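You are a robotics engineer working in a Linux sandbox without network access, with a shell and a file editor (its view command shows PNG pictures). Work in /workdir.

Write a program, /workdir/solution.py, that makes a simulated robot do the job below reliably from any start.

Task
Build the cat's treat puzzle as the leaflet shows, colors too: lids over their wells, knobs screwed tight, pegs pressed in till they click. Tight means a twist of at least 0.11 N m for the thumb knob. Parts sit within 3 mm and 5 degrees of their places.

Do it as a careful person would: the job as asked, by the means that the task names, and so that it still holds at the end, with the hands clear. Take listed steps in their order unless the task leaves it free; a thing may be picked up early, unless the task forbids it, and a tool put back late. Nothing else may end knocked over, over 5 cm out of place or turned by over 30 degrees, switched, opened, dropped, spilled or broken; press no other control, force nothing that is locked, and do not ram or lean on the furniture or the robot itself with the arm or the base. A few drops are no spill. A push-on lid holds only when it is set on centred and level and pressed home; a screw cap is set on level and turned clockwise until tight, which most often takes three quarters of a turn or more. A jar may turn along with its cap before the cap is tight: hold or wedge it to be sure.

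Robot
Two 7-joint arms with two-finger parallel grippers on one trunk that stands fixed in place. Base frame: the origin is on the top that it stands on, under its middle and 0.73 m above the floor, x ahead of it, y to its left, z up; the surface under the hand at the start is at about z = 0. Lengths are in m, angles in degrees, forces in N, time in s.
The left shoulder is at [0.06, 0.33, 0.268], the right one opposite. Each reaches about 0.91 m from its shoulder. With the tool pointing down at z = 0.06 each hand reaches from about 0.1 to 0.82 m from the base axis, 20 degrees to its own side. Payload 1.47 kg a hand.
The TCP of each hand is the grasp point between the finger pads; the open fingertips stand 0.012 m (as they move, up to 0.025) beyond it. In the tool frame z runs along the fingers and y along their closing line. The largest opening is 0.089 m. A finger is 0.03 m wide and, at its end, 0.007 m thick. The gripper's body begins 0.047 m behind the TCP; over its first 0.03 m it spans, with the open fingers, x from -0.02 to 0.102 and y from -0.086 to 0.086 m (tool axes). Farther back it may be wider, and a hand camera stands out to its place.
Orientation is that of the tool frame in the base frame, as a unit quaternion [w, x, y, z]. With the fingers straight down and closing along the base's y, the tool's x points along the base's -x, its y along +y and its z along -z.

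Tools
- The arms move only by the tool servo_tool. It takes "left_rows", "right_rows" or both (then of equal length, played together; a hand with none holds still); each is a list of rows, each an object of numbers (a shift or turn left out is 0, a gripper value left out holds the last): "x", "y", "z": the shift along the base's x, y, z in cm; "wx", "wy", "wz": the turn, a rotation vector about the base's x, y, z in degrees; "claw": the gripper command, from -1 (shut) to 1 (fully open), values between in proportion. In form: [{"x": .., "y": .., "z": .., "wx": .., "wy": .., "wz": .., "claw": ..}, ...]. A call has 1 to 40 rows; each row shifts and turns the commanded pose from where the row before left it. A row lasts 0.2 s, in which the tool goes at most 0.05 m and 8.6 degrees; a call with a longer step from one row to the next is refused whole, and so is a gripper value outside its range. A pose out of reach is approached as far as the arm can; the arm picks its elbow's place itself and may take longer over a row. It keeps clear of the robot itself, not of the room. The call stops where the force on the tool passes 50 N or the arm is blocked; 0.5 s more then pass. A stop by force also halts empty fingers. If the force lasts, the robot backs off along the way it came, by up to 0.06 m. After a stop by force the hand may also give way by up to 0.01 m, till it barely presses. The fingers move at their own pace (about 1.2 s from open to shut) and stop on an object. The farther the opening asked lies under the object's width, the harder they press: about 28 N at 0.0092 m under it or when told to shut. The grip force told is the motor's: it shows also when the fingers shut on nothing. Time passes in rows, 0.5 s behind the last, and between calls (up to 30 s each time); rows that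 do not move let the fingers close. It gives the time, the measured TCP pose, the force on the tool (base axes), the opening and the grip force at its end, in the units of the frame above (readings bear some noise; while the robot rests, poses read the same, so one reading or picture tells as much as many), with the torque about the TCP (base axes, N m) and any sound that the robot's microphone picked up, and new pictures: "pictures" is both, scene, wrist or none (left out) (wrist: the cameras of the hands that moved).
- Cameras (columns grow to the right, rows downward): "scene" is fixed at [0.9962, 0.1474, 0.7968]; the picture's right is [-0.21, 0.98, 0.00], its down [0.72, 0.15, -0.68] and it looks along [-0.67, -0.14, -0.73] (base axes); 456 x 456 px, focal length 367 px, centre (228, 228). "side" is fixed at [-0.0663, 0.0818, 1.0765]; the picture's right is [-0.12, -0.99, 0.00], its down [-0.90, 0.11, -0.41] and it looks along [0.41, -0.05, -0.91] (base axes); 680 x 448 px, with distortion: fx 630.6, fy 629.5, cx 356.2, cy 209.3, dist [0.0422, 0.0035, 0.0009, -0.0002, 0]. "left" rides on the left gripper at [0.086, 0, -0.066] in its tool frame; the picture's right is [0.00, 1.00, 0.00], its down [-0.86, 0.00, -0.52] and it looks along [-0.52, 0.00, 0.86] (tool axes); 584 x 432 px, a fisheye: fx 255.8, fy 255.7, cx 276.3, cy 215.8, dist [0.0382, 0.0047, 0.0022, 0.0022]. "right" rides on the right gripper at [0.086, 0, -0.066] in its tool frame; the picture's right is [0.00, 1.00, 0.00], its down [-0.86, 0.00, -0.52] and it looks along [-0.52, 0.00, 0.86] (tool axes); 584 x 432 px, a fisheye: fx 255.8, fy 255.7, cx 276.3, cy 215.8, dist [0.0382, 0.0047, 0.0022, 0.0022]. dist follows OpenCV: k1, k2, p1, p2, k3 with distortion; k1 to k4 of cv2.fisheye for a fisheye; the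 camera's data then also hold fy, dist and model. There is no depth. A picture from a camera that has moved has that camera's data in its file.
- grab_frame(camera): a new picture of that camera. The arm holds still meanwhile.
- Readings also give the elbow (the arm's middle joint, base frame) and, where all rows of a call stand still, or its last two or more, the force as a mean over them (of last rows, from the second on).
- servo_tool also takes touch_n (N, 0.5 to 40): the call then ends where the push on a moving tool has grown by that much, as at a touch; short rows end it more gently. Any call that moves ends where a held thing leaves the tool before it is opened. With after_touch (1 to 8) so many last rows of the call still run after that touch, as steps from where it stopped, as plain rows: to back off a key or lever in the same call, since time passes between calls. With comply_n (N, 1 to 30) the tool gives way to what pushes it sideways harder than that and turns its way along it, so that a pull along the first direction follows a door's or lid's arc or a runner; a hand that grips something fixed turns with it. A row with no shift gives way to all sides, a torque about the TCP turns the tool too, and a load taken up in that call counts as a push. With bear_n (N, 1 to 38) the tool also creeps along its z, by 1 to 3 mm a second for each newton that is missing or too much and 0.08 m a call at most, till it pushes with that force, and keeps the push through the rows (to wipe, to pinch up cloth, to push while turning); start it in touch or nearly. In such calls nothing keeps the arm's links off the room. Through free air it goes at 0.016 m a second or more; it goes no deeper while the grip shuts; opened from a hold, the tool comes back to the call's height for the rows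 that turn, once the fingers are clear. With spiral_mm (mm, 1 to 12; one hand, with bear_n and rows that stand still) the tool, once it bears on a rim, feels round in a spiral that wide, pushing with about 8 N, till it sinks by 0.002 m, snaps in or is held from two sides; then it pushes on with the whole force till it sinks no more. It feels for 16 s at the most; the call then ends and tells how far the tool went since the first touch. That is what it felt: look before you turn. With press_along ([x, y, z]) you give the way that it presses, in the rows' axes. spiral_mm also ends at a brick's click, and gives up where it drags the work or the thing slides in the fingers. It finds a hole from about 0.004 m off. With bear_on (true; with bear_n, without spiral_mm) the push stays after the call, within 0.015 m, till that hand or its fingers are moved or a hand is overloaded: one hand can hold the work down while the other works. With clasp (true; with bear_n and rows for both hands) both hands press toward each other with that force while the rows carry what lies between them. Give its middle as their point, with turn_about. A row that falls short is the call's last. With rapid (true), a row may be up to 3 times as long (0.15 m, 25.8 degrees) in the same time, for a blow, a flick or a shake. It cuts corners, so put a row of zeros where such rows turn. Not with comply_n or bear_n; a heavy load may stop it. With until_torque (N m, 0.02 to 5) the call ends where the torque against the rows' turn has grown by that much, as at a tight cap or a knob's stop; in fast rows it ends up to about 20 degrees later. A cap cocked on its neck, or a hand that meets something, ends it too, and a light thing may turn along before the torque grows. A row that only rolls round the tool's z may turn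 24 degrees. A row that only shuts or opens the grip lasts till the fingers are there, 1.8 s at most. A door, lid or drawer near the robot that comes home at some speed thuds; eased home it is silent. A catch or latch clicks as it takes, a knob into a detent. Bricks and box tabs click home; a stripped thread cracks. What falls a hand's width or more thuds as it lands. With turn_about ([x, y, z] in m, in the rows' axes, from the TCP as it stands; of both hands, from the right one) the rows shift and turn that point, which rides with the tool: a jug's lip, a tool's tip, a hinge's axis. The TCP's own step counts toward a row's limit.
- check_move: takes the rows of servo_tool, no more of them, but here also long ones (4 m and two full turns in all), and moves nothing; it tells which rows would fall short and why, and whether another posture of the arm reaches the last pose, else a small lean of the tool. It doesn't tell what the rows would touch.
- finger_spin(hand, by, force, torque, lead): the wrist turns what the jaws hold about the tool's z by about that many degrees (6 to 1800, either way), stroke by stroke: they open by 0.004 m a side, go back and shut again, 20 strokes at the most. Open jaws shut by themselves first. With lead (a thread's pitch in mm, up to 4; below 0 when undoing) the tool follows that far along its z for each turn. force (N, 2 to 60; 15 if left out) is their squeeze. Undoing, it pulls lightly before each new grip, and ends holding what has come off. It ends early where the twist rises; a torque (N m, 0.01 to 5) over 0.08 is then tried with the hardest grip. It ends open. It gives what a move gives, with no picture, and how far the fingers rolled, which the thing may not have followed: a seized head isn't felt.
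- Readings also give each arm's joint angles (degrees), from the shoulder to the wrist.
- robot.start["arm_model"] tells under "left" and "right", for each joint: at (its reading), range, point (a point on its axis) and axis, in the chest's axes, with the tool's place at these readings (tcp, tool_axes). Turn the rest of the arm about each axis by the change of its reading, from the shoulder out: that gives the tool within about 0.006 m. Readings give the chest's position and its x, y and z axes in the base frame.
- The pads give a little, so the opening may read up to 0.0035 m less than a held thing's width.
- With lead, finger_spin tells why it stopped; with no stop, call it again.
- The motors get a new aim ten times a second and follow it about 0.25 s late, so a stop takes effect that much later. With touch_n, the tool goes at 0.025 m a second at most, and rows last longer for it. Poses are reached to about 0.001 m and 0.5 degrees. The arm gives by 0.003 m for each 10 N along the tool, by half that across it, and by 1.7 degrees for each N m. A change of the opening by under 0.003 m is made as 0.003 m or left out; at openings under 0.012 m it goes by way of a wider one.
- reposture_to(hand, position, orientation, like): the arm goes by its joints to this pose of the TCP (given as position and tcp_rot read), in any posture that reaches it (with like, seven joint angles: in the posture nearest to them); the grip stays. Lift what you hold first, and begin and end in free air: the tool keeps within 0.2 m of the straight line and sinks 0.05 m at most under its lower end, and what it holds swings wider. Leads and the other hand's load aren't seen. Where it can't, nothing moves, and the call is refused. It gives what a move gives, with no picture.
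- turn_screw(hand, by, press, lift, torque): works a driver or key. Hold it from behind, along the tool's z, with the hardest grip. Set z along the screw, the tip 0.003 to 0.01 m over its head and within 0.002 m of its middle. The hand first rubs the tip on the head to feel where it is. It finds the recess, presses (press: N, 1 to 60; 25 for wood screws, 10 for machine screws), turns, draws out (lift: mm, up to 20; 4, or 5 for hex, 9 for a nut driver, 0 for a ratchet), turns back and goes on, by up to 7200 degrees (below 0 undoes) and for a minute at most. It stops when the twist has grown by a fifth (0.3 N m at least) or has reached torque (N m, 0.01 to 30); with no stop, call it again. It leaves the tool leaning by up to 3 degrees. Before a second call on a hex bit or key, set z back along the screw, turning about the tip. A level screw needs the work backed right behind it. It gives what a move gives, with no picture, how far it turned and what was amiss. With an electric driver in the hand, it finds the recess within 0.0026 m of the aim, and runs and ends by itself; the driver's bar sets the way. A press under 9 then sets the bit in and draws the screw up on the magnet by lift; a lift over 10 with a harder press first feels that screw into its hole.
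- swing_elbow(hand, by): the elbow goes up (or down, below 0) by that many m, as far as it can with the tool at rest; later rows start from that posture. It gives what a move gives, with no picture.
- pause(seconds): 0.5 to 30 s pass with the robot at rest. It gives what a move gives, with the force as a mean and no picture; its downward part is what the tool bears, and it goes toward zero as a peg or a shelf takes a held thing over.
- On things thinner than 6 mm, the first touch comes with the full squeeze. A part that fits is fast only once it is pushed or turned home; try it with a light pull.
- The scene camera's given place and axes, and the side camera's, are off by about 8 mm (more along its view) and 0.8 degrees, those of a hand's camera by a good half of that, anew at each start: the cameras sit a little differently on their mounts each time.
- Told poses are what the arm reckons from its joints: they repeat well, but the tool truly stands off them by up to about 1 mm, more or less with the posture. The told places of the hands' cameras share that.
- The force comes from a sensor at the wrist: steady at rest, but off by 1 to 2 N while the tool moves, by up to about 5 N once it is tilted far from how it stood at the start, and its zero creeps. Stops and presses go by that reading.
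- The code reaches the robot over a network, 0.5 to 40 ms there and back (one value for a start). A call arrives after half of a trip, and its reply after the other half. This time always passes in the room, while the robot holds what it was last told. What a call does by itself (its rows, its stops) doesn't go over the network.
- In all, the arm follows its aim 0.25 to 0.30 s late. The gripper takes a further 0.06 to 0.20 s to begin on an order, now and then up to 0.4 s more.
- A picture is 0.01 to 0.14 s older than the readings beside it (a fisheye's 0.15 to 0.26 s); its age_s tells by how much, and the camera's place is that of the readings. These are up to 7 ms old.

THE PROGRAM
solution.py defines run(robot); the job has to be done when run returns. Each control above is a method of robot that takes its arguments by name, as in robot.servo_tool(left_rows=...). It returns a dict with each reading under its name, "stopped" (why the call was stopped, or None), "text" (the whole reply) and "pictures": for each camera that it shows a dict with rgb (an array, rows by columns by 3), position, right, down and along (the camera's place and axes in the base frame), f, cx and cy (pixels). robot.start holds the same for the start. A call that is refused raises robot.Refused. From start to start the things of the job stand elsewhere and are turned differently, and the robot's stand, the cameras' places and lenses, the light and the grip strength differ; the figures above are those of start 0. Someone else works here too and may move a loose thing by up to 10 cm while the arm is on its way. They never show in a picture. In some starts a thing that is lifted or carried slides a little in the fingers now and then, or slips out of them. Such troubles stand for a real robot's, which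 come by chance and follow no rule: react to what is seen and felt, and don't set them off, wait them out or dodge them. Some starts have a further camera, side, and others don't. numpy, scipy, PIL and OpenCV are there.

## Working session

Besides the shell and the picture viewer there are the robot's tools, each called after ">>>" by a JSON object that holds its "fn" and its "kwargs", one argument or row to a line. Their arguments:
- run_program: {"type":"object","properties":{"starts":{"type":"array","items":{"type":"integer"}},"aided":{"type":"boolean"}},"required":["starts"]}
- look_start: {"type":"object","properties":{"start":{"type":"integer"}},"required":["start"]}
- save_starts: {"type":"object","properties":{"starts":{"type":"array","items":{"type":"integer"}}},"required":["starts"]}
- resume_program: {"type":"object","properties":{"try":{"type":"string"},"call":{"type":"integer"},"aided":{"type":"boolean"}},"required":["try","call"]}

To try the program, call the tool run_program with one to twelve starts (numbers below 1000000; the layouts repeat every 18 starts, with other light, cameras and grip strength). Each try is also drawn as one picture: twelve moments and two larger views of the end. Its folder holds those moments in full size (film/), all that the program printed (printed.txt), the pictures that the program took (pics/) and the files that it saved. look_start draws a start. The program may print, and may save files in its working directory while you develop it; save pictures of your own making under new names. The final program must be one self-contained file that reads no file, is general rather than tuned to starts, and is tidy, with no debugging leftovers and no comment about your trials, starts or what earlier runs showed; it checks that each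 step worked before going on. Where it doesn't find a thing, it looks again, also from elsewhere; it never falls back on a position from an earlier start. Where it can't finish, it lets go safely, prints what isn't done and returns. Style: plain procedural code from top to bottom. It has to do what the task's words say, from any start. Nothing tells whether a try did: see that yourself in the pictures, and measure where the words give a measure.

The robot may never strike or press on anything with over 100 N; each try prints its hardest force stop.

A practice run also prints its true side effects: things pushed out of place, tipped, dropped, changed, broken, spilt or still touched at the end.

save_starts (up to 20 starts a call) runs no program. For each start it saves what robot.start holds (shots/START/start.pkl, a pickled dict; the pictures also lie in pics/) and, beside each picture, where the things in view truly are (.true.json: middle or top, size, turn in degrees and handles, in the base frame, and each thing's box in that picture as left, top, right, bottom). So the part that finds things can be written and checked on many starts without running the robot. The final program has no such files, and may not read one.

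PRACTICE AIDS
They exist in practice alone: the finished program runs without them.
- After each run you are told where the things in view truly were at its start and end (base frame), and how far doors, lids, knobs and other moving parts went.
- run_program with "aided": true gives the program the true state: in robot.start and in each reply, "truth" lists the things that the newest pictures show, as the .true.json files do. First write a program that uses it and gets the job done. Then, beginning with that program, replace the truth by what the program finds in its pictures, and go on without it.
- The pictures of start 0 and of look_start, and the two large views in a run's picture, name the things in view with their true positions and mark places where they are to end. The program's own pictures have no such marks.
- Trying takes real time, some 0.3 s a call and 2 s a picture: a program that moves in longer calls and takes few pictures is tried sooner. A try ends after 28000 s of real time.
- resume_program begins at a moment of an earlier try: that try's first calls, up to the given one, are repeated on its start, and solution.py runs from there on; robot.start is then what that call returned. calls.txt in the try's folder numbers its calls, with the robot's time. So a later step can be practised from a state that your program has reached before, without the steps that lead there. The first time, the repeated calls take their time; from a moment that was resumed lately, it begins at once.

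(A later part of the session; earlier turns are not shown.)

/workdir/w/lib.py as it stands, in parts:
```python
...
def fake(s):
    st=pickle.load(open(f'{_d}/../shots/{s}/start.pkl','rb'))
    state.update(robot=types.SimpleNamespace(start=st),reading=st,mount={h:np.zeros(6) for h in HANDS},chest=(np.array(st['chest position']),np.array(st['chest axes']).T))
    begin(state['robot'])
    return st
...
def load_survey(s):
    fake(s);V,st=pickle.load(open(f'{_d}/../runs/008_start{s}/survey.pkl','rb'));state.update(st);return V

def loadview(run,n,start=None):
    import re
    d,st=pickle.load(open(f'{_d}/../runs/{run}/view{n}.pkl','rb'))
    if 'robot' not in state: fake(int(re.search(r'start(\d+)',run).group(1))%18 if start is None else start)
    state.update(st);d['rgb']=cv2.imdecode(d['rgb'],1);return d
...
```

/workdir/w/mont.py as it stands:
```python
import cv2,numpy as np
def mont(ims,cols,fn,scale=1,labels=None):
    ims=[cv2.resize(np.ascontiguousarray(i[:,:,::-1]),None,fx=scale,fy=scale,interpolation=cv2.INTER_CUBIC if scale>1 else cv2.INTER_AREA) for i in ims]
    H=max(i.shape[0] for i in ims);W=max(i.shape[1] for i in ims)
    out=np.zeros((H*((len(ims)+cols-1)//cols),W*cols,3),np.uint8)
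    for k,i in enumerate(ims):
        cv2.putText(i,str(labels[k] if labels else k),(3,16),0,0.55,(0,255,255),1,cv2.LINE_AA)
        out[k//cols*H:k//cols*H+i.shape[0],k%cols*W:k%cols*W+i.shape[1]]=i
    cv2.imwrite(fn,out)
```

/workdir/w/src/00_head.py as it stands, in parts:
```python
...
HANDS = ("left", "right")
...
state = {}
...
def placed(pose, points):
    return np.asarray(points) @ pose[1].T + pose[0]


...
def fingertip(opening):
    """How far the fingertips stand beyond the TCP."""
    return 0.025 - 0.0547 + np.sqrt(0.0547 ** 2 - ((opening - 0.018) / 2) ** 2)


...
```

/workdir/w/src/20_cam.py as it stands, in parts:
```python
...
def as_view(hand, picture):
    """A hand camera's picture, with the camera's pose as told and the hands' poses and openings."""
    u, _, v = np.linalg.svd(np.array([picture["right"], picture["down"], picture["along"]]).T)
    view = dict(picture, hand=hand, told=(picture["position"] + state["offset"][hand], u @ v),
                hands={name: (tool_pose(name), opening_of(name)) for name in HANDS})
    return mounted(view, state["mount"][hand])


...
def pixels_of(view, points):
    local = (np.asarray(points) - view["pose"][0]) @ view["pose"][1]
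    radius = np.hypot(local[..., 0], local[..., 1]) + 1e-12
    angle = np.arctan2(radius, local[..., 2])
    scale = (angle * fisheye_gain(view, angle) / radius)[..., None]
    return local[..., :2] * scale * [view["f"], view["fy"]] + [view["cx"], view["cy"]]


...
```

View /workdir/w/v.png

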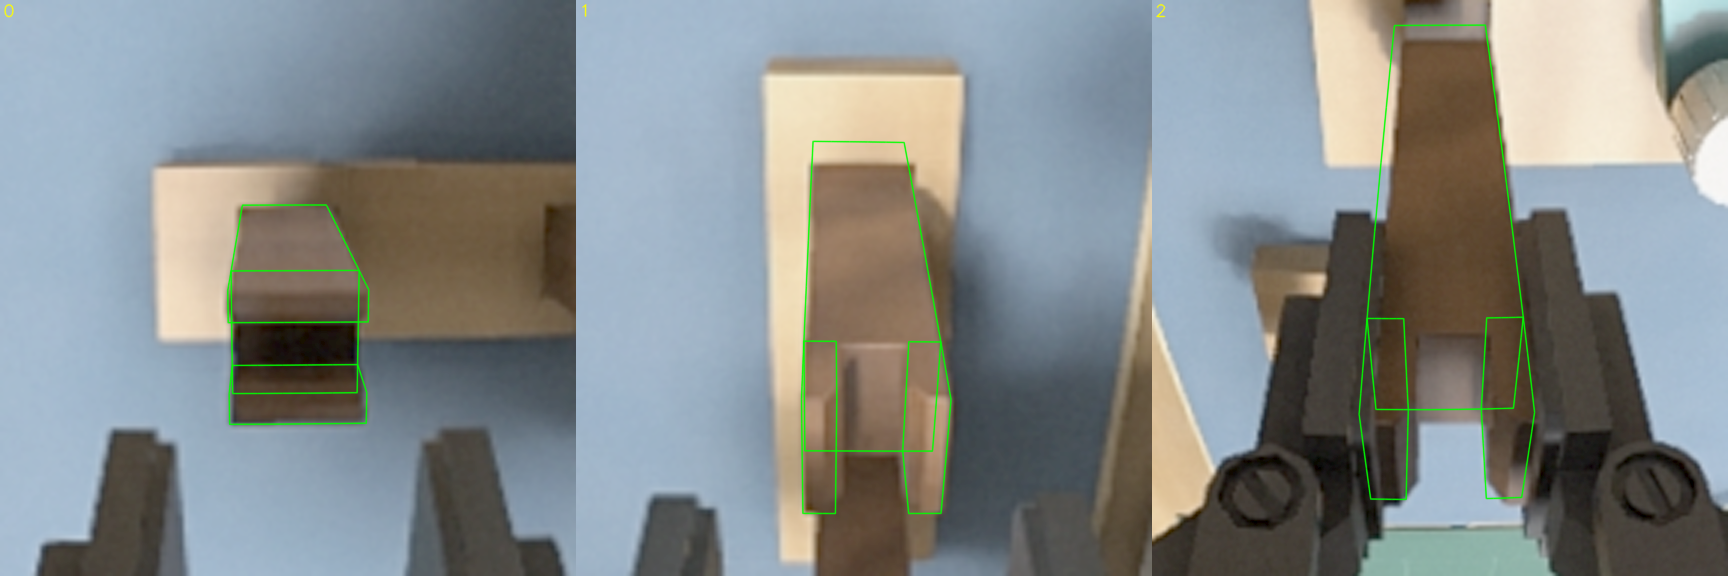

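```bash
cd /workdir/w; cat > t25.py <<'E'
from lib import *
ims=[];lab=[]
def strip(v):
    tool,op=v['hands'][v['hand']]
    # rectify onto plane x=+0.015 of the tool
    Z,Y=np.meshgrid(np.arange(0.024,-0.012,-0.0002),np.arange(-0.064,0.064,0.0002),indexing='ij')
    uv=pixels_of(v,placed(tool,np.stack([Z*0+0.015,Y,Z],-1))).astype(np.float32)
    im=cv2.remap(v['rgb'],uv[...,0],uv[...,1],cv2.INTER_CUBIC);im=(255*(im/255.)**0.6).astype(np.uint8)
    for y in(op/2,-op/2,op/2+.007,-op/2-.007): im[::3,int(round((y+0.064)/0.0002))]=(255,0,0)
    im[int(round((0.024-fingertip(op))/0.0002)),::3]=(255,0,0)
    return im
for s in (1,2,3,4,6,12,17):
    V=load_survey(s)
    for h in HANDS:
        v=[v for v in V if v['hand']==h][0];ims.append(strip(v));lab.append(f"{s}{h} {(state['mount'][h][:3]*1000).round(1)}")
for n in(3,12):
    v=loadview('009_start0',n);ims.append(strip(v));lab.append(f"0{v['hand']} {(state['mount'][v['hand']][:3]*1000).round(1)}")
mont(ims,2,'v.png',1,lab)
E
python3 t25.py
```

```text
(no output)
```

View /workdir/w/v.png

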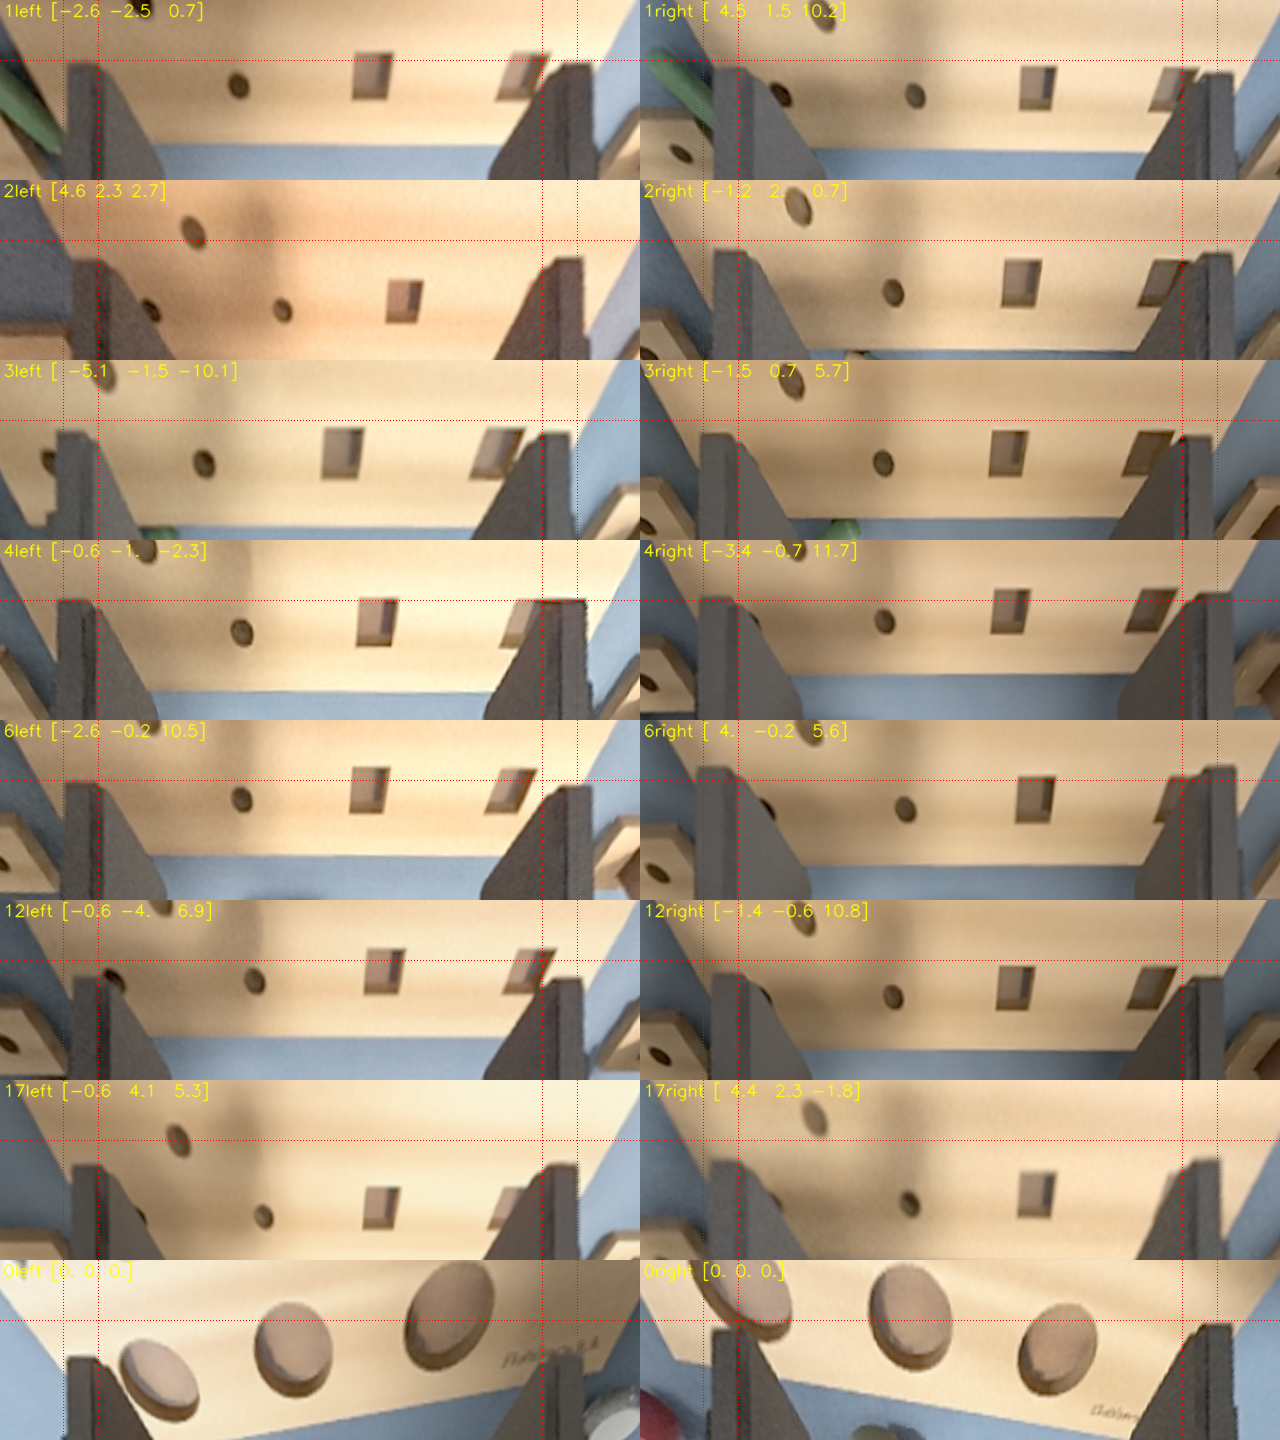

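```bash
cd /workdir/w; cat > t26.py <<'E'
from lib import *
ims=[]
for s,h in((0,'left'),(5,'right')):
    st=fake(s);v=as_view(h,st['pictures'][h]);im=v['rgb'][215:432,60:500];im=cv2.resize(im,None,fx=3.5,fy=3.5,interpolation=cv2.INTER_CUBIC);im=(255*(im/255.)**0.5).astype(np.uint8);ims.append(im)
    print({k:v[k] for k in('f','fy','cx','cy','dist')},v['rgb'].shape)
mont(ims,1,'v.png')
for s in range(18):
    st=fake(s);print(s,[(round(st['pictures'][h]['f']),round(st['pictures'][h]['cx']),round(st['pictures'][h]['cy']),st['pictures'][h]['rgb'].shape[:2],st[h+'_width']) for h in HANDS])
E
python3 t26.py
```

```text
{'f': 255.8, 'fy': 255.7, 'cx': 276.3, 'cy': 215.8, 'dist': array([0.0382, 0.0047, 0.0022, 0.0022])} (432, 584, 3)
{'f': 255.8, 'fy': 255.7, 'cx': 276.3, 'cy': 215.8, 'dist': array([0.0382, 0.0047, 0.0022, 0.0022])} (432, 584, 3)
0 [(256, 276, 216, (432, 584), 0.0888), (256, 276, 216, (432, 584), 0.0888)]
1 [(256, 276, 216, (432, 584), 0.0888), (256, 276, 216, (432, 584), 0.0888)]
2 [(256, 276, 216, (432, 584), 0.0888), (256, 276, 216, (432, 584), 0.0888)]
3 [(256, 276, 216, (432, 584), 0.0888), (256, 276, 216, (432, 584), 0.0888)]
4 [(256, 276, 216, (432, 584), 0.0888), (256, 276, 216, (432, 584), 0.0888)]
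5 [(256, 276, 216, (432, 584), 0.0889), (256, 276, 216, (432, 584), 0.0889)]
6 [(256, 276, 216, (432, 584), 0.0888), (256, 276, 216, (432, 584), 0.0888)]
7 [(256, 276, 216, (432, 584), 0.0888), (256, 276, 216, (432, 584), 0.0888)]
8 [(256, 276, 216, (432, 584), 0.0889), (256, 276, 216, (432, 584), 0.0889)]
9 [(256, 276, 216, (432, 584), 0.0888), (256, 276, 216, (432, 584), 0.0888)]
10 [(256, 276, 216, (432, 584), 0.0888), (256, 276, 216, (432, 584), 0.0888)]
11 [(256, 276, 216, (432, 584), 0.0888), (256, 276, 216, (432, 584), 0.0888)]
12 [(256, 276, 216, (432, 584), 0.0888), (256, 276, 216, (432, 584), 0.0888)]
13 [(256, 276, 216, (432, 584), 0.0889), (256, 276, 216, (432, 584), 0.0889)]
14 [(256, 276, 216, (432, 584), 0.0888), (256, 276, 216, (432, 584), 0.0888)]
15 [(256, 276, 216, (432, 584), 0.0888), (256, 276, 216, (432, 584), 0.0888)]
16 [(256, 276, 216, (432, 584), 0.0888), (256, 276, 216, (432, 584), 0.0888)]
17 [(256, 276, 216, (432, 584), 0.0887), (256, 276, 216, (432, 584), 0.0887)]
```

View /workdir/w/v.png

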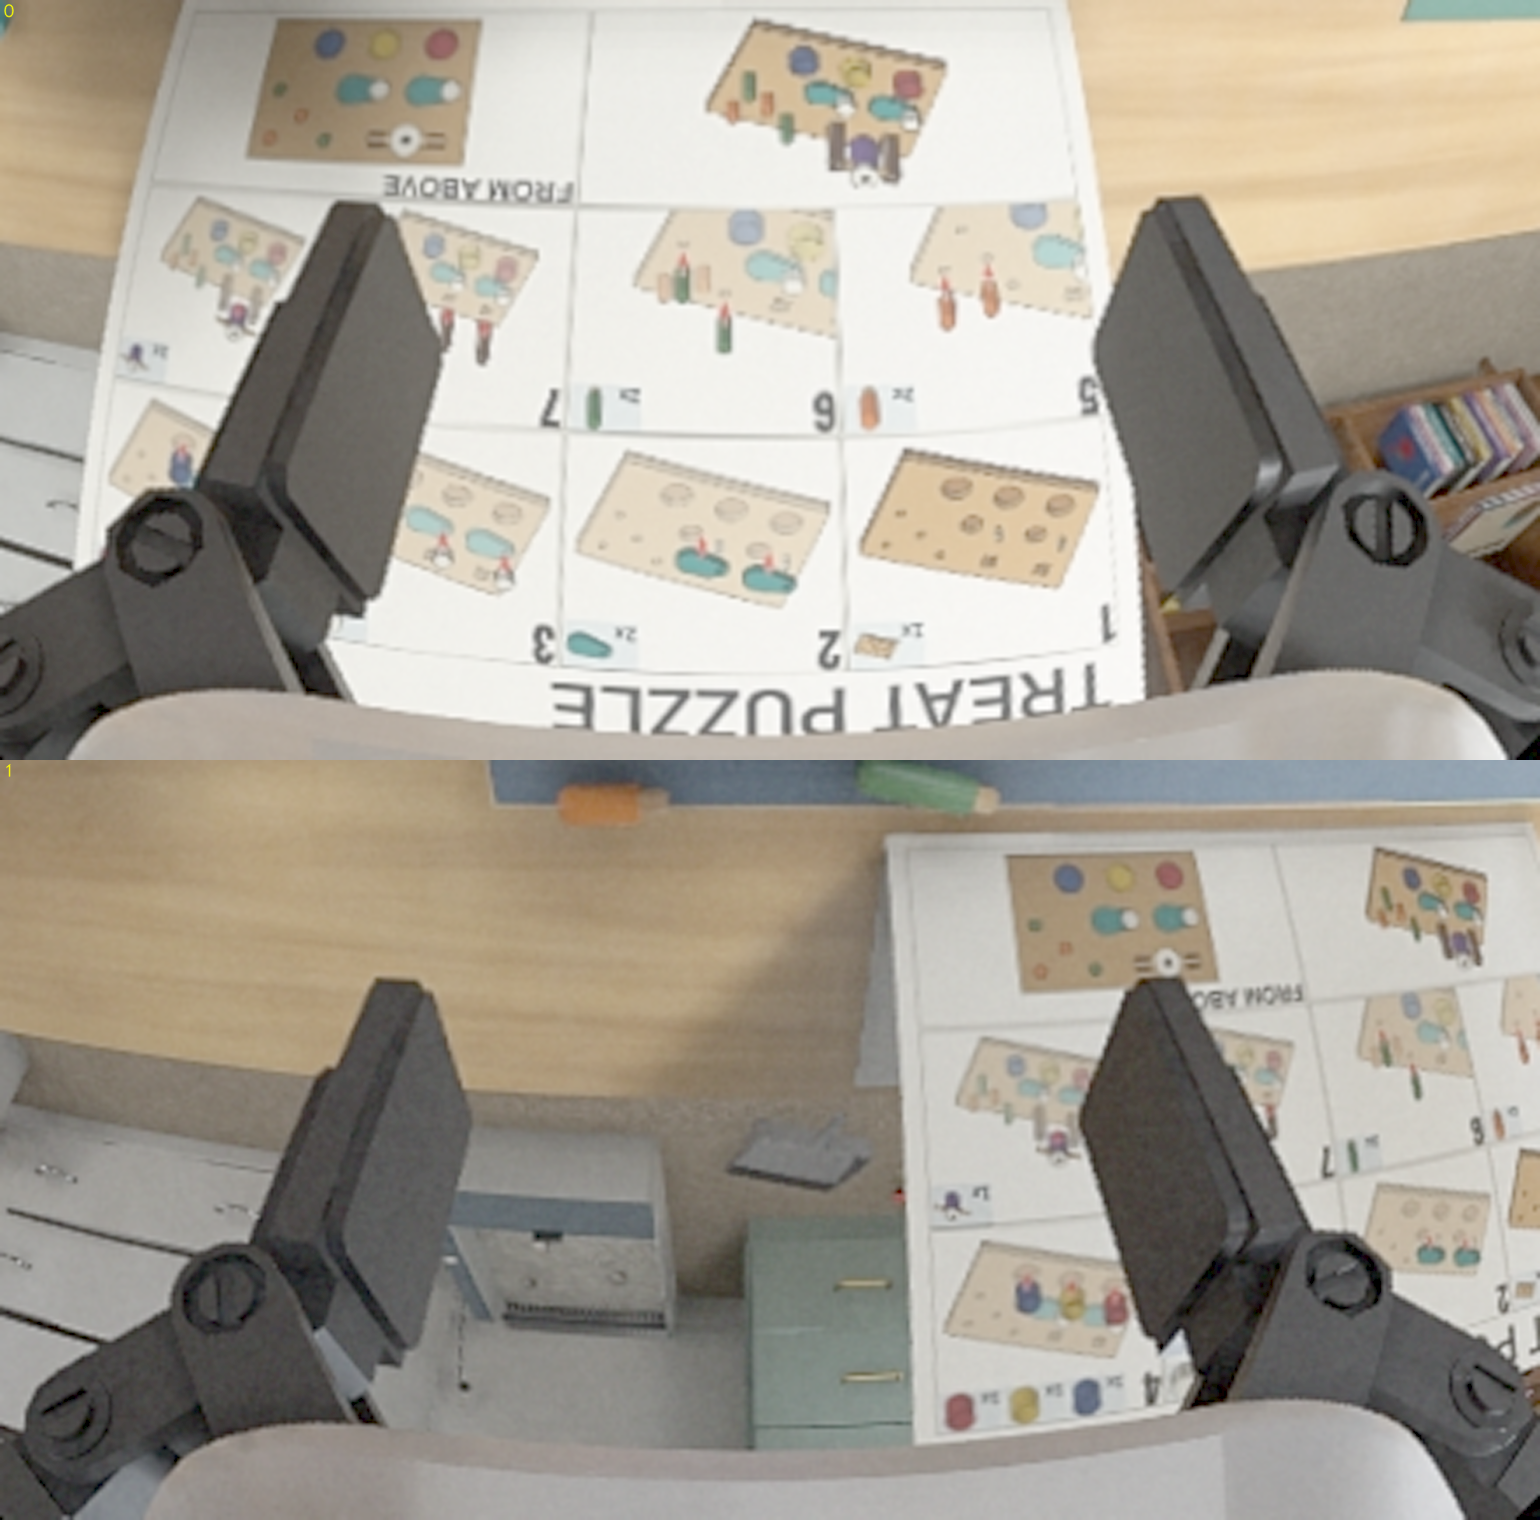

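```bash
cd /workdir/w; ls; ls ../runs; wc -l src/*; cat src/00_head.py src/05_kinds.py src/10_arm.py
```

```text
a.py
b.py
ba.py
base.py
cal0.pkl
data0.pkl
data12.pkl
data5.pkl
dev_collect.py
dev_e1.py
dev_e2.py
dev_e3.py
dev_log.py
dev_res.py
ed.py
geo.py
kin.py
lib.py
mk.sh
mont.py
o1
o2
shapefit.py
src
src_v1
t1.py
t10.py
t11.py
t12.py
t13.py
t14.py
t15.py
t2.py
t20.py
t21.py
t22.py
t23.py
t24.py
t25.py
t26.py
t3.py
t4.py
t5.py
t6.py
t7.py
t8.py
t9.py
v.png
v0.png
v12.png
v2.png
v5.png
v_cup.png
v_drum.png
v_knob.png
v_lid.png
v_post.png
vs.pkl
002_start3
003_start0
004_start0
005_start0
006_start0
006_start12
006_start5
007_start0
008_start1
008_start12
008_start17
008_start2
008_start3
008_start4
008_start6
009_start0
010_start0
  175 src/00_head.py
   90 src/05_kinds.py
  137 src/10_arm.py
  210 src/20_cam.py
  245 src/30_scene.py
  225 src/40_parts.py
  188 src/45_find.py
   54 src/50_leaflet.py
  306 src/60_grasp.py
  226 src/70_build.py
 1856 total
"""Builds the cat's treat puzzle in the order of its leaflet.

The hand cameras are calibrated on the holes of the puzzle base. Each part is then found by its
colour, measured by fitting its shape to two pictures, gripped where the hand is clear, measured
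again between the fingers, set in by touch and checked. Pegs lie on their sides, so one hand picks
them up and passes them head first to the other, which presses them in.

Lengths are in m and angles in degrees. A pose is a pair (position, rotation matrix).
"""
import contextlib
import functools
import itertools

import cv2
import numpy as np
from scipy.optimize import least_squares
from scipy.spatial.transform import Rotation

HANDS = ("left", "right")
OTHER = {"left": "right", "right": "left"}
SIDE = {"left": 1.0, "right": -1.0}
UP = np.array([0.0, 0.0, 1.0])
DOWN = np.diag([-1.0, 1.0, -1.0])
FULL_OPENING = 0.0888
CAMERA_IN_TOOL = np.array([0.086, 0.0, -0.066])
CAMERA_AXIS = np.array([-0.518, 0.0, 0.855])

# The puzzle base, about the middle of its top: x away from the robot, y to the left.
BASE_THICKNESS = 0.025
STUD_HEIGHT = 0.024
THREAD_START = 0.019
KNOB_SEAT = 0.013
WELL_DEPTH = 0.014
CLICK_TRAVEL = 0.005
SOCKETS = [(0.068, 0.112), (0.068, 0.032)]
PEG_HOLES = [(0.072, -0.040), (0.072, -0.120), (0.040, -0.080), (0.005, -0.120)]
LID_WELLS = [(0.002, 0.082), (0.002, -0.015)]
STUDS = [(0.002, 0.122), (0.002, 0.025)]
CUP_WELLS = [(-0.062, 0.100), (-0.062, 0.020), (-0.062, -0.060)]
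BASE = (np.array([0.100, 0.150]),
        [(xy, 0.0103, "square") for xy in SOCKETS] + [(xy, 0.0062, "round") for xy in PEG_HOLES]
        + [(xy, 0.0158, "round") for xy in LID_WELLS] + [(xy, 0.0216, "round") for xy in CUP_WELLS])

# The project board and what belongs to it, about the middle of its mat.
MAT_HALF = np.array([0.185, 0.400])
MAT_THICKNESS = 0.009
RACK = (np.array([0.020, 0.0925]), [((0.0, y), 0.0066, "round") for y in (-0.0675, -0.0225, 0.0225, 0.0675)])
RACK_TOP = np.array([0.115, -0.2825, 0.017])
STAND_HALF = np.array([0.020, 0.065])
STAND_TOP = np.array([0.115, 0.265, 0.017])
LEAFLET_FOOT = np.array([0.2, 0.0, -0.008])
LEAFLET_LEAN = 29.6
TALLEST_LOOSE = 0.105
PLAN_MIDDLE = np.array([0.0, -0.10, 0.045])
PLAN_SCALE = 0.348

LEAST_SCORE = 0.3
LEAST_EDGES = 25
LEAST_ROOM = 0.0015
ROUTE_ROOM = 0.018
SHOULDER_ROOM = 0.27
FLOOR_CREDIT = 0.004
STAND_OFF = 0.06
HOVER = 0.012
TOUCH = 4
GIVE = 0.00025
SEATING_FORCE = 10
CLICK_FORCE = 38
KNOB_TORQUE = 0.16
KNOB_LEAD = 0.00125
ATTEMPTS = 8
LEVEL_SLACK = (0.02, 0.02, 0.0004, 0.3, 0.3, 30)

state = {}


# ---------------------------------------------------------------- geometry

def unit(v):
    return v / (np.linalg.norm(v, axis=-1, keepdims=True) + 1e-12)


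def turn(*degrees):
    """The rotation matrix of a rotation vector."""
    return cv2.Rodrigues(np.radians(np.array(degrees, float).ravel()))[0]


def turn_between(first, second):
    """The rotation vector that takes one orientation to another."""
    return np.degrees(Rotation.from_matrix(second @ first.T).as_rotvec())


def heading(v):
    return np.degrees(np.arctan2(v[1], v[0]))


def tilt_of(axis):
    return np.degrees(np.arccos(np.clip(axis[2], -1, 1)))


def wrapped(angle, period=360.0):
    return (angle + period / 2) % period - period / 2


def pointing(yaw, pitch=0.0):
    """Fingers down, turned by yaw; a positive pitch lowers the camera's side of the hand."""
    return turn(0, 0, yaw) @ turn(0, -pitch, 0) @ DOWN


def placed(pose, points):
    return np.asarray(points) @ pose[1].T + pose[0]


def chained(outer, inner):
    return placed(outer, inner[0]), outer[1] @ inner[1]


def inverse(pose):
    return -pose[1].T @ pose[0], pose[1].T


def shifted(pose, by):
    return pose[0] + by, pose[1]


def nudged(pose, change):
    """The pose shifted by change[:3] and turned about its own origin by change[3:] (radians)."""
    return pose[0] + change[:3], cv2.Rodrigues(np.array(change[3:6], float))[0] @ pose[1]


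def ring(radius, z=0.0, count=36, centre=(0.0, 0.0)):
    t = np.arange(count) * 2 * np.pi / count
    return np.c_[centre[0] + radius * np.cos(t), centre[1] + radius * np.sin(t), np.full(count, z)]


def box_points(low, high, spacing):
    """Points on the faces of a box."""
    axes = [np.linspace(min(a, b), max(a, b), 2 + int(abs(b - a) / spacing)) for a, b in zip(low, high)]
    grid = np.stack(np.meshgrid(*axes, indexing="ij"), -1)
    outer = np.ones(grid.shape[:3], bool)
    outer[1:-1, 1:-1, 1:-1] = False
    return grid[outer]


def lathe(*profile):
    """Points of a round body about z, from pairs of radius and height."""
    return np.vstack([ring(radius, z) for radius, z in profile])


def rod(radius, start, end, z):
    """Points of a round bar along x."""
    return lathe((radius, start), (radius, end))[:, [2, 0, 1]] + [0, 0, z]


def fingertip(opening):
    """How far the fingertips stand beyond the TCP."""
    return 0.025 - 0.0547 + np.sqrt(0.0547 ** 2 - ((opening - 0.018) / 2) ** 2)


def hand_boxes(opening):
    """The gripper as boxes (low corner, high corner) in the tool frame; the fingers come first."""
    tip, inner, outer = fingertip(opening), opening / 2, 0.053 + 0.39 * opening
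    middle = (inner + 0.02 + outer) / 2
    finger = [((-0.015, inner, tip - 0.045), (0.015, inner + 0.007, tip)),
              ((-0.008, inner + 0.007, tip - 0.045), (0.008, inner + 0.014, tip - 0.011)),
              ((-0.016, inner + 0.001, tip - 0.065), (0.016, inner + 0.020, tip - 0.037)),
              ((-0.009, inner + 0.020, -0.075), (0.009, middle, tip - 0.048)),
              ((-0.009, middle, -0.080), (0.009, outer, tip - 0.062))]
    boxes = [(np.array(low) * [1, s, 1], np.array(high) * [1, s, 1]) for low, high in finger for s in (1, -1)]
    body = [((-0.027, -0.056, -0.100), (0.027, 0.056, -0.045)), ((-0.040, -0.053, -0.200), (0.040, 0.053, -0.100)),
            ((-0.060, -0.025, -0.122), (-0.030, 0.025, -0.080)), ((0.072, -0.017, -0.100), (0.110, 0.017, -0.050)),
            ((-0.050, -0.050, -0.295), (0.050, 0.050, -0.200))]
    return boxes + [(np.array(low), np.array(high)) for low, high in body]


# ---------------------------------------------------------------- the parts
# A part's frame has its origin under the part and z up as it is built in.
#   colours: one for each part of the kind        area: about what a camera sees of that colour
#   pieces:  convex, each with its colour (None: the part's own)
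#   holes:   rims (middle, radius) round a dark inside
#   solids:  (middle, half sizes, round) for tests of clearance and sight
#   rests:   the ways it can lie, the usual one first, each with the yaws to try
#   turns:   the yaws that leave it the same      alike: turns of it that look nearly the same
#   holds:   grasps from above: (yaws, the point between the fingertips, width, cost)
#   waists:  where along it the fingers of a hand that passes it on may sit

TENON = 0.012
LID_HOLE = 0.040
FORK_FLOOR = 0.085
FORK_DEPTH = 0.015
AXLE_HEIGHT = 0.050
AXLE_RADIUS = 0.004
COLLAR_RADIUS = 0.008
GLOSSY = ("red", "yellow", "wood")
UPRIGHT, ON_SIDE, ON_HEAD = np.eye(3), turn(90, 0, 0), turn(180, 0, 0)
ALL_ROUND, HALF_ROUND = range(0, 360, 15), range(0, 180, 15)


def peg_kind(length, colour, waists):
    head = [(0.002 + 0.007 * np.cos(a), length - 0.007 + 0.007 * np.sin(a)) for a in np.radians([0, 22, 45, 68, 90])]
    return {"colours": [colour] * 2, "area": 0.018 * (length - TENON), "height": length, "width": 0.018,
            "pieces": [(None, lathe((0.009, TENON), *head)),
                       ("wood", lathe((0.005, 0), (0.006, 0.0015), (0.006, TENON)))],
            "holes": [],
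            "solids": [((0, 0, (length + TENON) / 2 - 0.001), (0.009, 0.009, (length - TENON) / 2 - 0.001), True),
                       ((0, 0, length / 2), (0.006, 0.006, length / 2), True)],
            "rests": [(ON_SIDE, ALL_ROUND), (UPRIGHT, [0])], "turns": ALL_ROUND, "alike": [],
            "holds": [(ALL_ROUND, (0, 0, length - 0.020), 0.018, 0)], "waists": waists}


KINDS = {
    "lid": {
        "colours": ["teal"] * 2, "area": 0.0024, "height": 0.012, "width": 0.042,
        "pieces": [(None, np.vstack([ring(radius, z, 48, (x, 0)) for radius, x in ((0.0209, 0), (0.0129, LID_HOLE))
                                     for z in (0, 0.012)]))],
        "holes": [((LID_HOLE, 0, 0.012), 0.0048)],
        "solids": [((share * LID_HOLE, 0, 0.006), (0.021 - share * 0.008,) * 2 + (0.006,), True)
                   for share in np.linspace(0, 1, 4)],
        "rests": [(UPRIGHT, ALL_ROUND)], "turns": [0], "alike": [],
        "holds": [([0, 180], (0.004, 0, 0.002), 0.042, 0), ([0, 180], (-0.008, 0, 0.002), 0.042, 0.3),
                  ([90, 270], (0.016, 0, 0.002), 0.074, 0.2)], "waists": []},
    "knob": {
        "colours": ["white"] * 2, "area": 0.0008, "height": 0.020, "width": 0.028,
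        "pieces": [(None, lathe((0.014, 0), (0.014, 0.018), (0.0134, 0.020)))],
        "holes": [],
        "solids": [((0, 0, 0.010), (0.014, 0.014, 0.010), True)],
        "rests": [(UPRIGHT, [0])], "turns": ALL_ROUND, "alike": [],
        "holds": [(ALL_ROUND, (0, 0, 0.005), 0.028, 0)], "waists": []},
    "cup": {
        "colours": ["red", "yellow", "blue"], "area": 0.0019, "height": 0.038, "width": 0.042,
        "pieces": [(None, lathe((0.0209, 0), (0.0209, 0.036))), (None, lathe((0.0222, 0.0375), (0.0222, 0.0378)))],
        "holes": [((0, 0, 0.0378), 0.0171)],
        "solids": [((0, 0, 0.019), (0.021, 0.021, 0.019), True)],
        "rests": [(UPRIGHT, [0]), (ON_SIDE, ALL_ROUND)], "turns": ALL_ROUND, "alike": [],
        "holds": [(ALL_ROUND, (0, 0, 0.023), 0.042, 0)], "waists": [0.004]},
    "short peg": peg_kind(0.050, "orange", [0.012, 0.008]),
    "tall peg": peg_kind(0.067, "green", [0.028, 0.020, 0.012]),
    "post": {
        "colours": ["brown"] * 2, "area": 0.0015, "height": 0.100, "width": 0.020,
        "pieces": [(None, box_points((-0.01, -0.01, 0), (0.01, 0.01, FORK_FLOOR), 1))]
        + [(None, box_points((-0.01, s * 0.0053, FORK_FLOOR), (0.01, s * 0.01, 0.100), 1)) for s in (1, -1)],
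        "holes": [],
        "solids": [((0, 0, FORK_FLOOR / 2), (0.01, 0.01, FORK_FLOOR / 2), False)]
        + [((0, s * 0.0077, 0.0925), (0.01, 0.0023, 0.0075), False) for s in (1, -1)],
        "rests": [(UPRIGHT, HALF_ROUND), (ON_SIDE, ALL_ROUND), (turn(0, 90, 0), ALL_ROUND)],
        "turns": [0, 180], "alike": [turn(0, 0, 90)],
        "holds": [([0, 90, 180, 270], (0, 0, 0.066), 0.020, 0)], "waists": [0.045, 0.030]},
    "drum": {
        "colours": ["white"], "area": 0.0015, "height": 0.0705, "width": 0.042,
        "pieces": [(None, lathe((0.0208, 0.062), (0.0208, 0.0705))), ("purple", lathe((0.0198, 0), (0.0198, 0.062)))]
        + [("wood", rod(AXLE_RADIUS, s * 0.0286, s * 0.053, AXLE_HEIGHT)) for s in (1, -1)]
        + [("wood", rod(COLLAR_RADIUS, s * 0.020, s * 0.0286, AXLE_HEIGHT)) for s in (1, -1)],
        "holes": [((0, 0, 0.0705), 0.0054)],
        "solids": [((0, 0, 0.031), (0.020, 0.020, 0.031), True), ((0, 0, 0.0662), (0.021, 0.021, 0.0043), True),
                   ((0, 0, AXLE_HEIGHT), (0.053, 0.003, 0.003), False)],
        "rests": [(UPRIGHT, HALF_ROUND), (ON_SIDE, ALL_ROUND)], "turns": [0, 180],
        "alike": [turn(0, 0, yaw) for yaw in range(20, 180, 20)],
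        "holds": [([0, 180], (0, 0, 0.046), 0.042, 0), ([20, 160, 200, 340], (0, 0, 0.046), 0.042, 0.2)],
        "waists": [0.022]},
}
for shape in KINDS.values():
    shape["outline"] = np.vstack([points[::1 + len(points) // 40] for _, points in shape["pieces"]])
    shape["middle"] = (shape["outline"].min(0) + shape["outline"].max(0)) / 2


# ---------------------------------------------------------------- arms

def command(name, **arguments):
    """Calls a control of the robot, and keeps its readings and what it heard."""
    reply = getattr(state["robot"], name)(**arguments)
    if "left_position" in reply:
        state["reading"] = reply
    state["heard"] += "".join(line for line in reply["text"].splitlines() if line.startswith("heard"))
    return reply


def reading(hand, name):
    return np.array(state["reading"][f"{hand}_{name}"], float)


def tool_pose(hand):
    w, x, y, z = reading(hand, "tcp_rot")
    return reading(hand, "position") + state["offset"][hand], Rotation.from_quat([x, y, z, w]).as_matrix()


def opening_of(hand):
    return float(reading(hand, "width"))


def claw_for(opening):
    return float(np.clip(2 * opening / FULL_OPENING - 1, -1, 1))


def arm_at(hand, joints):
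    """The tool's pose, and a point and the axis of each joint, for these joint angles."""
    model = state["robot"].start["arm_model"][hand]
    frame, points, axes = state["chest"], [], []
    for point, axis, angle in zip(model["point"], model["axis"], np.asarray(joints) - model["at"]):
        point, axis = np.array(point), unit(np.array(axis))
        points.append(placed(frame, point))
        axes.append(frame[1] @ axis)
        rotation = turn(axis * angle)
        frame = chained(frame, (point - rotation @ point, rotation))
    return chained(frame, (np.array(model["tcp"]), np.array(model["tool_axes"]).T)), np.array(points), np.array(axes)


def joint_room(hand, joints):
    """How far the tightest joint is from an end of its range, or the wrist from being stretched straight."""
    limits = np.array(state["robot"].start["arm_model"][hand]["range"])
    return float(min((joints - limits[:, 0]).min(), (limits[:, 1] - joints).min(), joints[5] - 8))


def joints_for(hand, pose, seed):
    """Joint angles near the seed that reach the pose, the last one wound into its range, or None."""
    joints = np.array(seed, float)
    for _ in range(40):
        tool, points, axes = arm_at(hand, joints)
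        error = np.r_[pose[0] - tool[0], 0.25 * np.radians(turn_between(tool[1], pose[1]))]
        if np.linalg.norm(error) < 5e-4:
            joints[6] = wrapped(joints[6])
            return joints
        jacobian = np.c_[np.cross(axes, tool[0] - points), 0.25 * axes].T
        step = np.degrees(jacobian.T @ np.linalg.solve(jacobian @ jacobian.T + 2e-4 * np.eye(6), error))
        joints += step * min(1.0, 25.0 / np.abs(step).max())
    return None


def easy_joints(hand, pose):
    """The posture with the elbow up that reaches the pose, or None."""
    shoulder = arm_at(hand, np.zeros(7))[1][0]
    wrist = placed(pose, [0, 0, -0.247])
    bearing = -SIDE[hand] * heading(wrist - shoulder)
    seed = np.array([bearing + 15, -10, -15, 130, 0, 60, 0.0])
    tool, _, axes = arm_at(hand, seed)
    x = tool[1].T @ pose[1][:, 0]
    seed[6] = np.sign(axes[6] @ tool[1][:, 2]) * heading(x)
    return joints_for(hand, pose, seed)


def as_row(shift, rotation):
    return dict(zip(("x", "y", "z", "wx", "wy", "wz"), map(float, np.r_[100 * shift, rotation])))


def rows_through(poses, step=0.03, swing=7.0, ease=True):
    """Rows along straight lines through the poses, slower at both ends of each line."""
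    rows = []
    for start, end in zip(poses, poses[1:]):
        shift, rotation = end[0] - start[0], turn_between(start[1], end[1])
        count = int(np.ceil(max(np.linalg.norm(shift) / step, np.linalg.norm(rotation) / swing, 1e-6)))
        shares = np.r_[0.5, np.ones(count - 1), 0.5] if ease and count > 1 else np.ones(count)
        rows += [as_row(shift * share, rotation * share) for share in shares / shares.sum()]
    return rows


def play(hand, rows, **options):
    """Runs any number of rows; tells why they stopped early, or None."""
    for first in range(0, len(rows), 40):
        stopped = command("servo_tool", **{f"{hand}_rows": rows[first:first + 40]}, **options)["stopped"]
        if stopped:
            return stopped
    return None


def move(hand, *poses, step=0.03, swing=7.0, opening=None, **options):
    rows = rows_through([tool_pose(hand), *poses], step, swing, ease="touch_n" not in options)
    if opening is not None:
        rows[0]["claw"] = claw_for(opening)
    return play(hand, rows, **options)


def settle(hand, pose):
    """Goes to a pose nearby and takes out what the arm misses it by."""
    for _ in range(3):
        if move(hand, pose, step=0.01, swing=4.0) or near(hand, pose, 0.0004, 0.4):
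            break


def near(hand, pose, shift=0.004, rotation=2.0):
    here = tool_pose(hand)
    return np.linalg.norm(here[0] - pose[0]) < shift and np.linalg.norm(turn_between(here[1], pose[1])) < rotation


def backed(pose, distance):
    """The pose drawn back along the fingers."""
    return shifted(pose, -distance * pose[1][:, 2])


def set_opening(hand, opening):
    command("servo_tool", **{f"{hand}_rows": [{"claw": claw_for(opening)}]})


def winding(hand, start, end, joints):
    """Poses from start to end that turn the hand the way its last joint allows."""
    goal = easy_joints(hand, end)
    if goal is None:
        return [end]
    count = 1 + int(np.abs(goal - joints).max() / 100)
    between = [(start[0] + share * (end[0] - start[0]), arm_at(hand, joints + share * (goal - joints))[0][1])
               for share in np.arange(1, count) / count]
    return between + [end]
```

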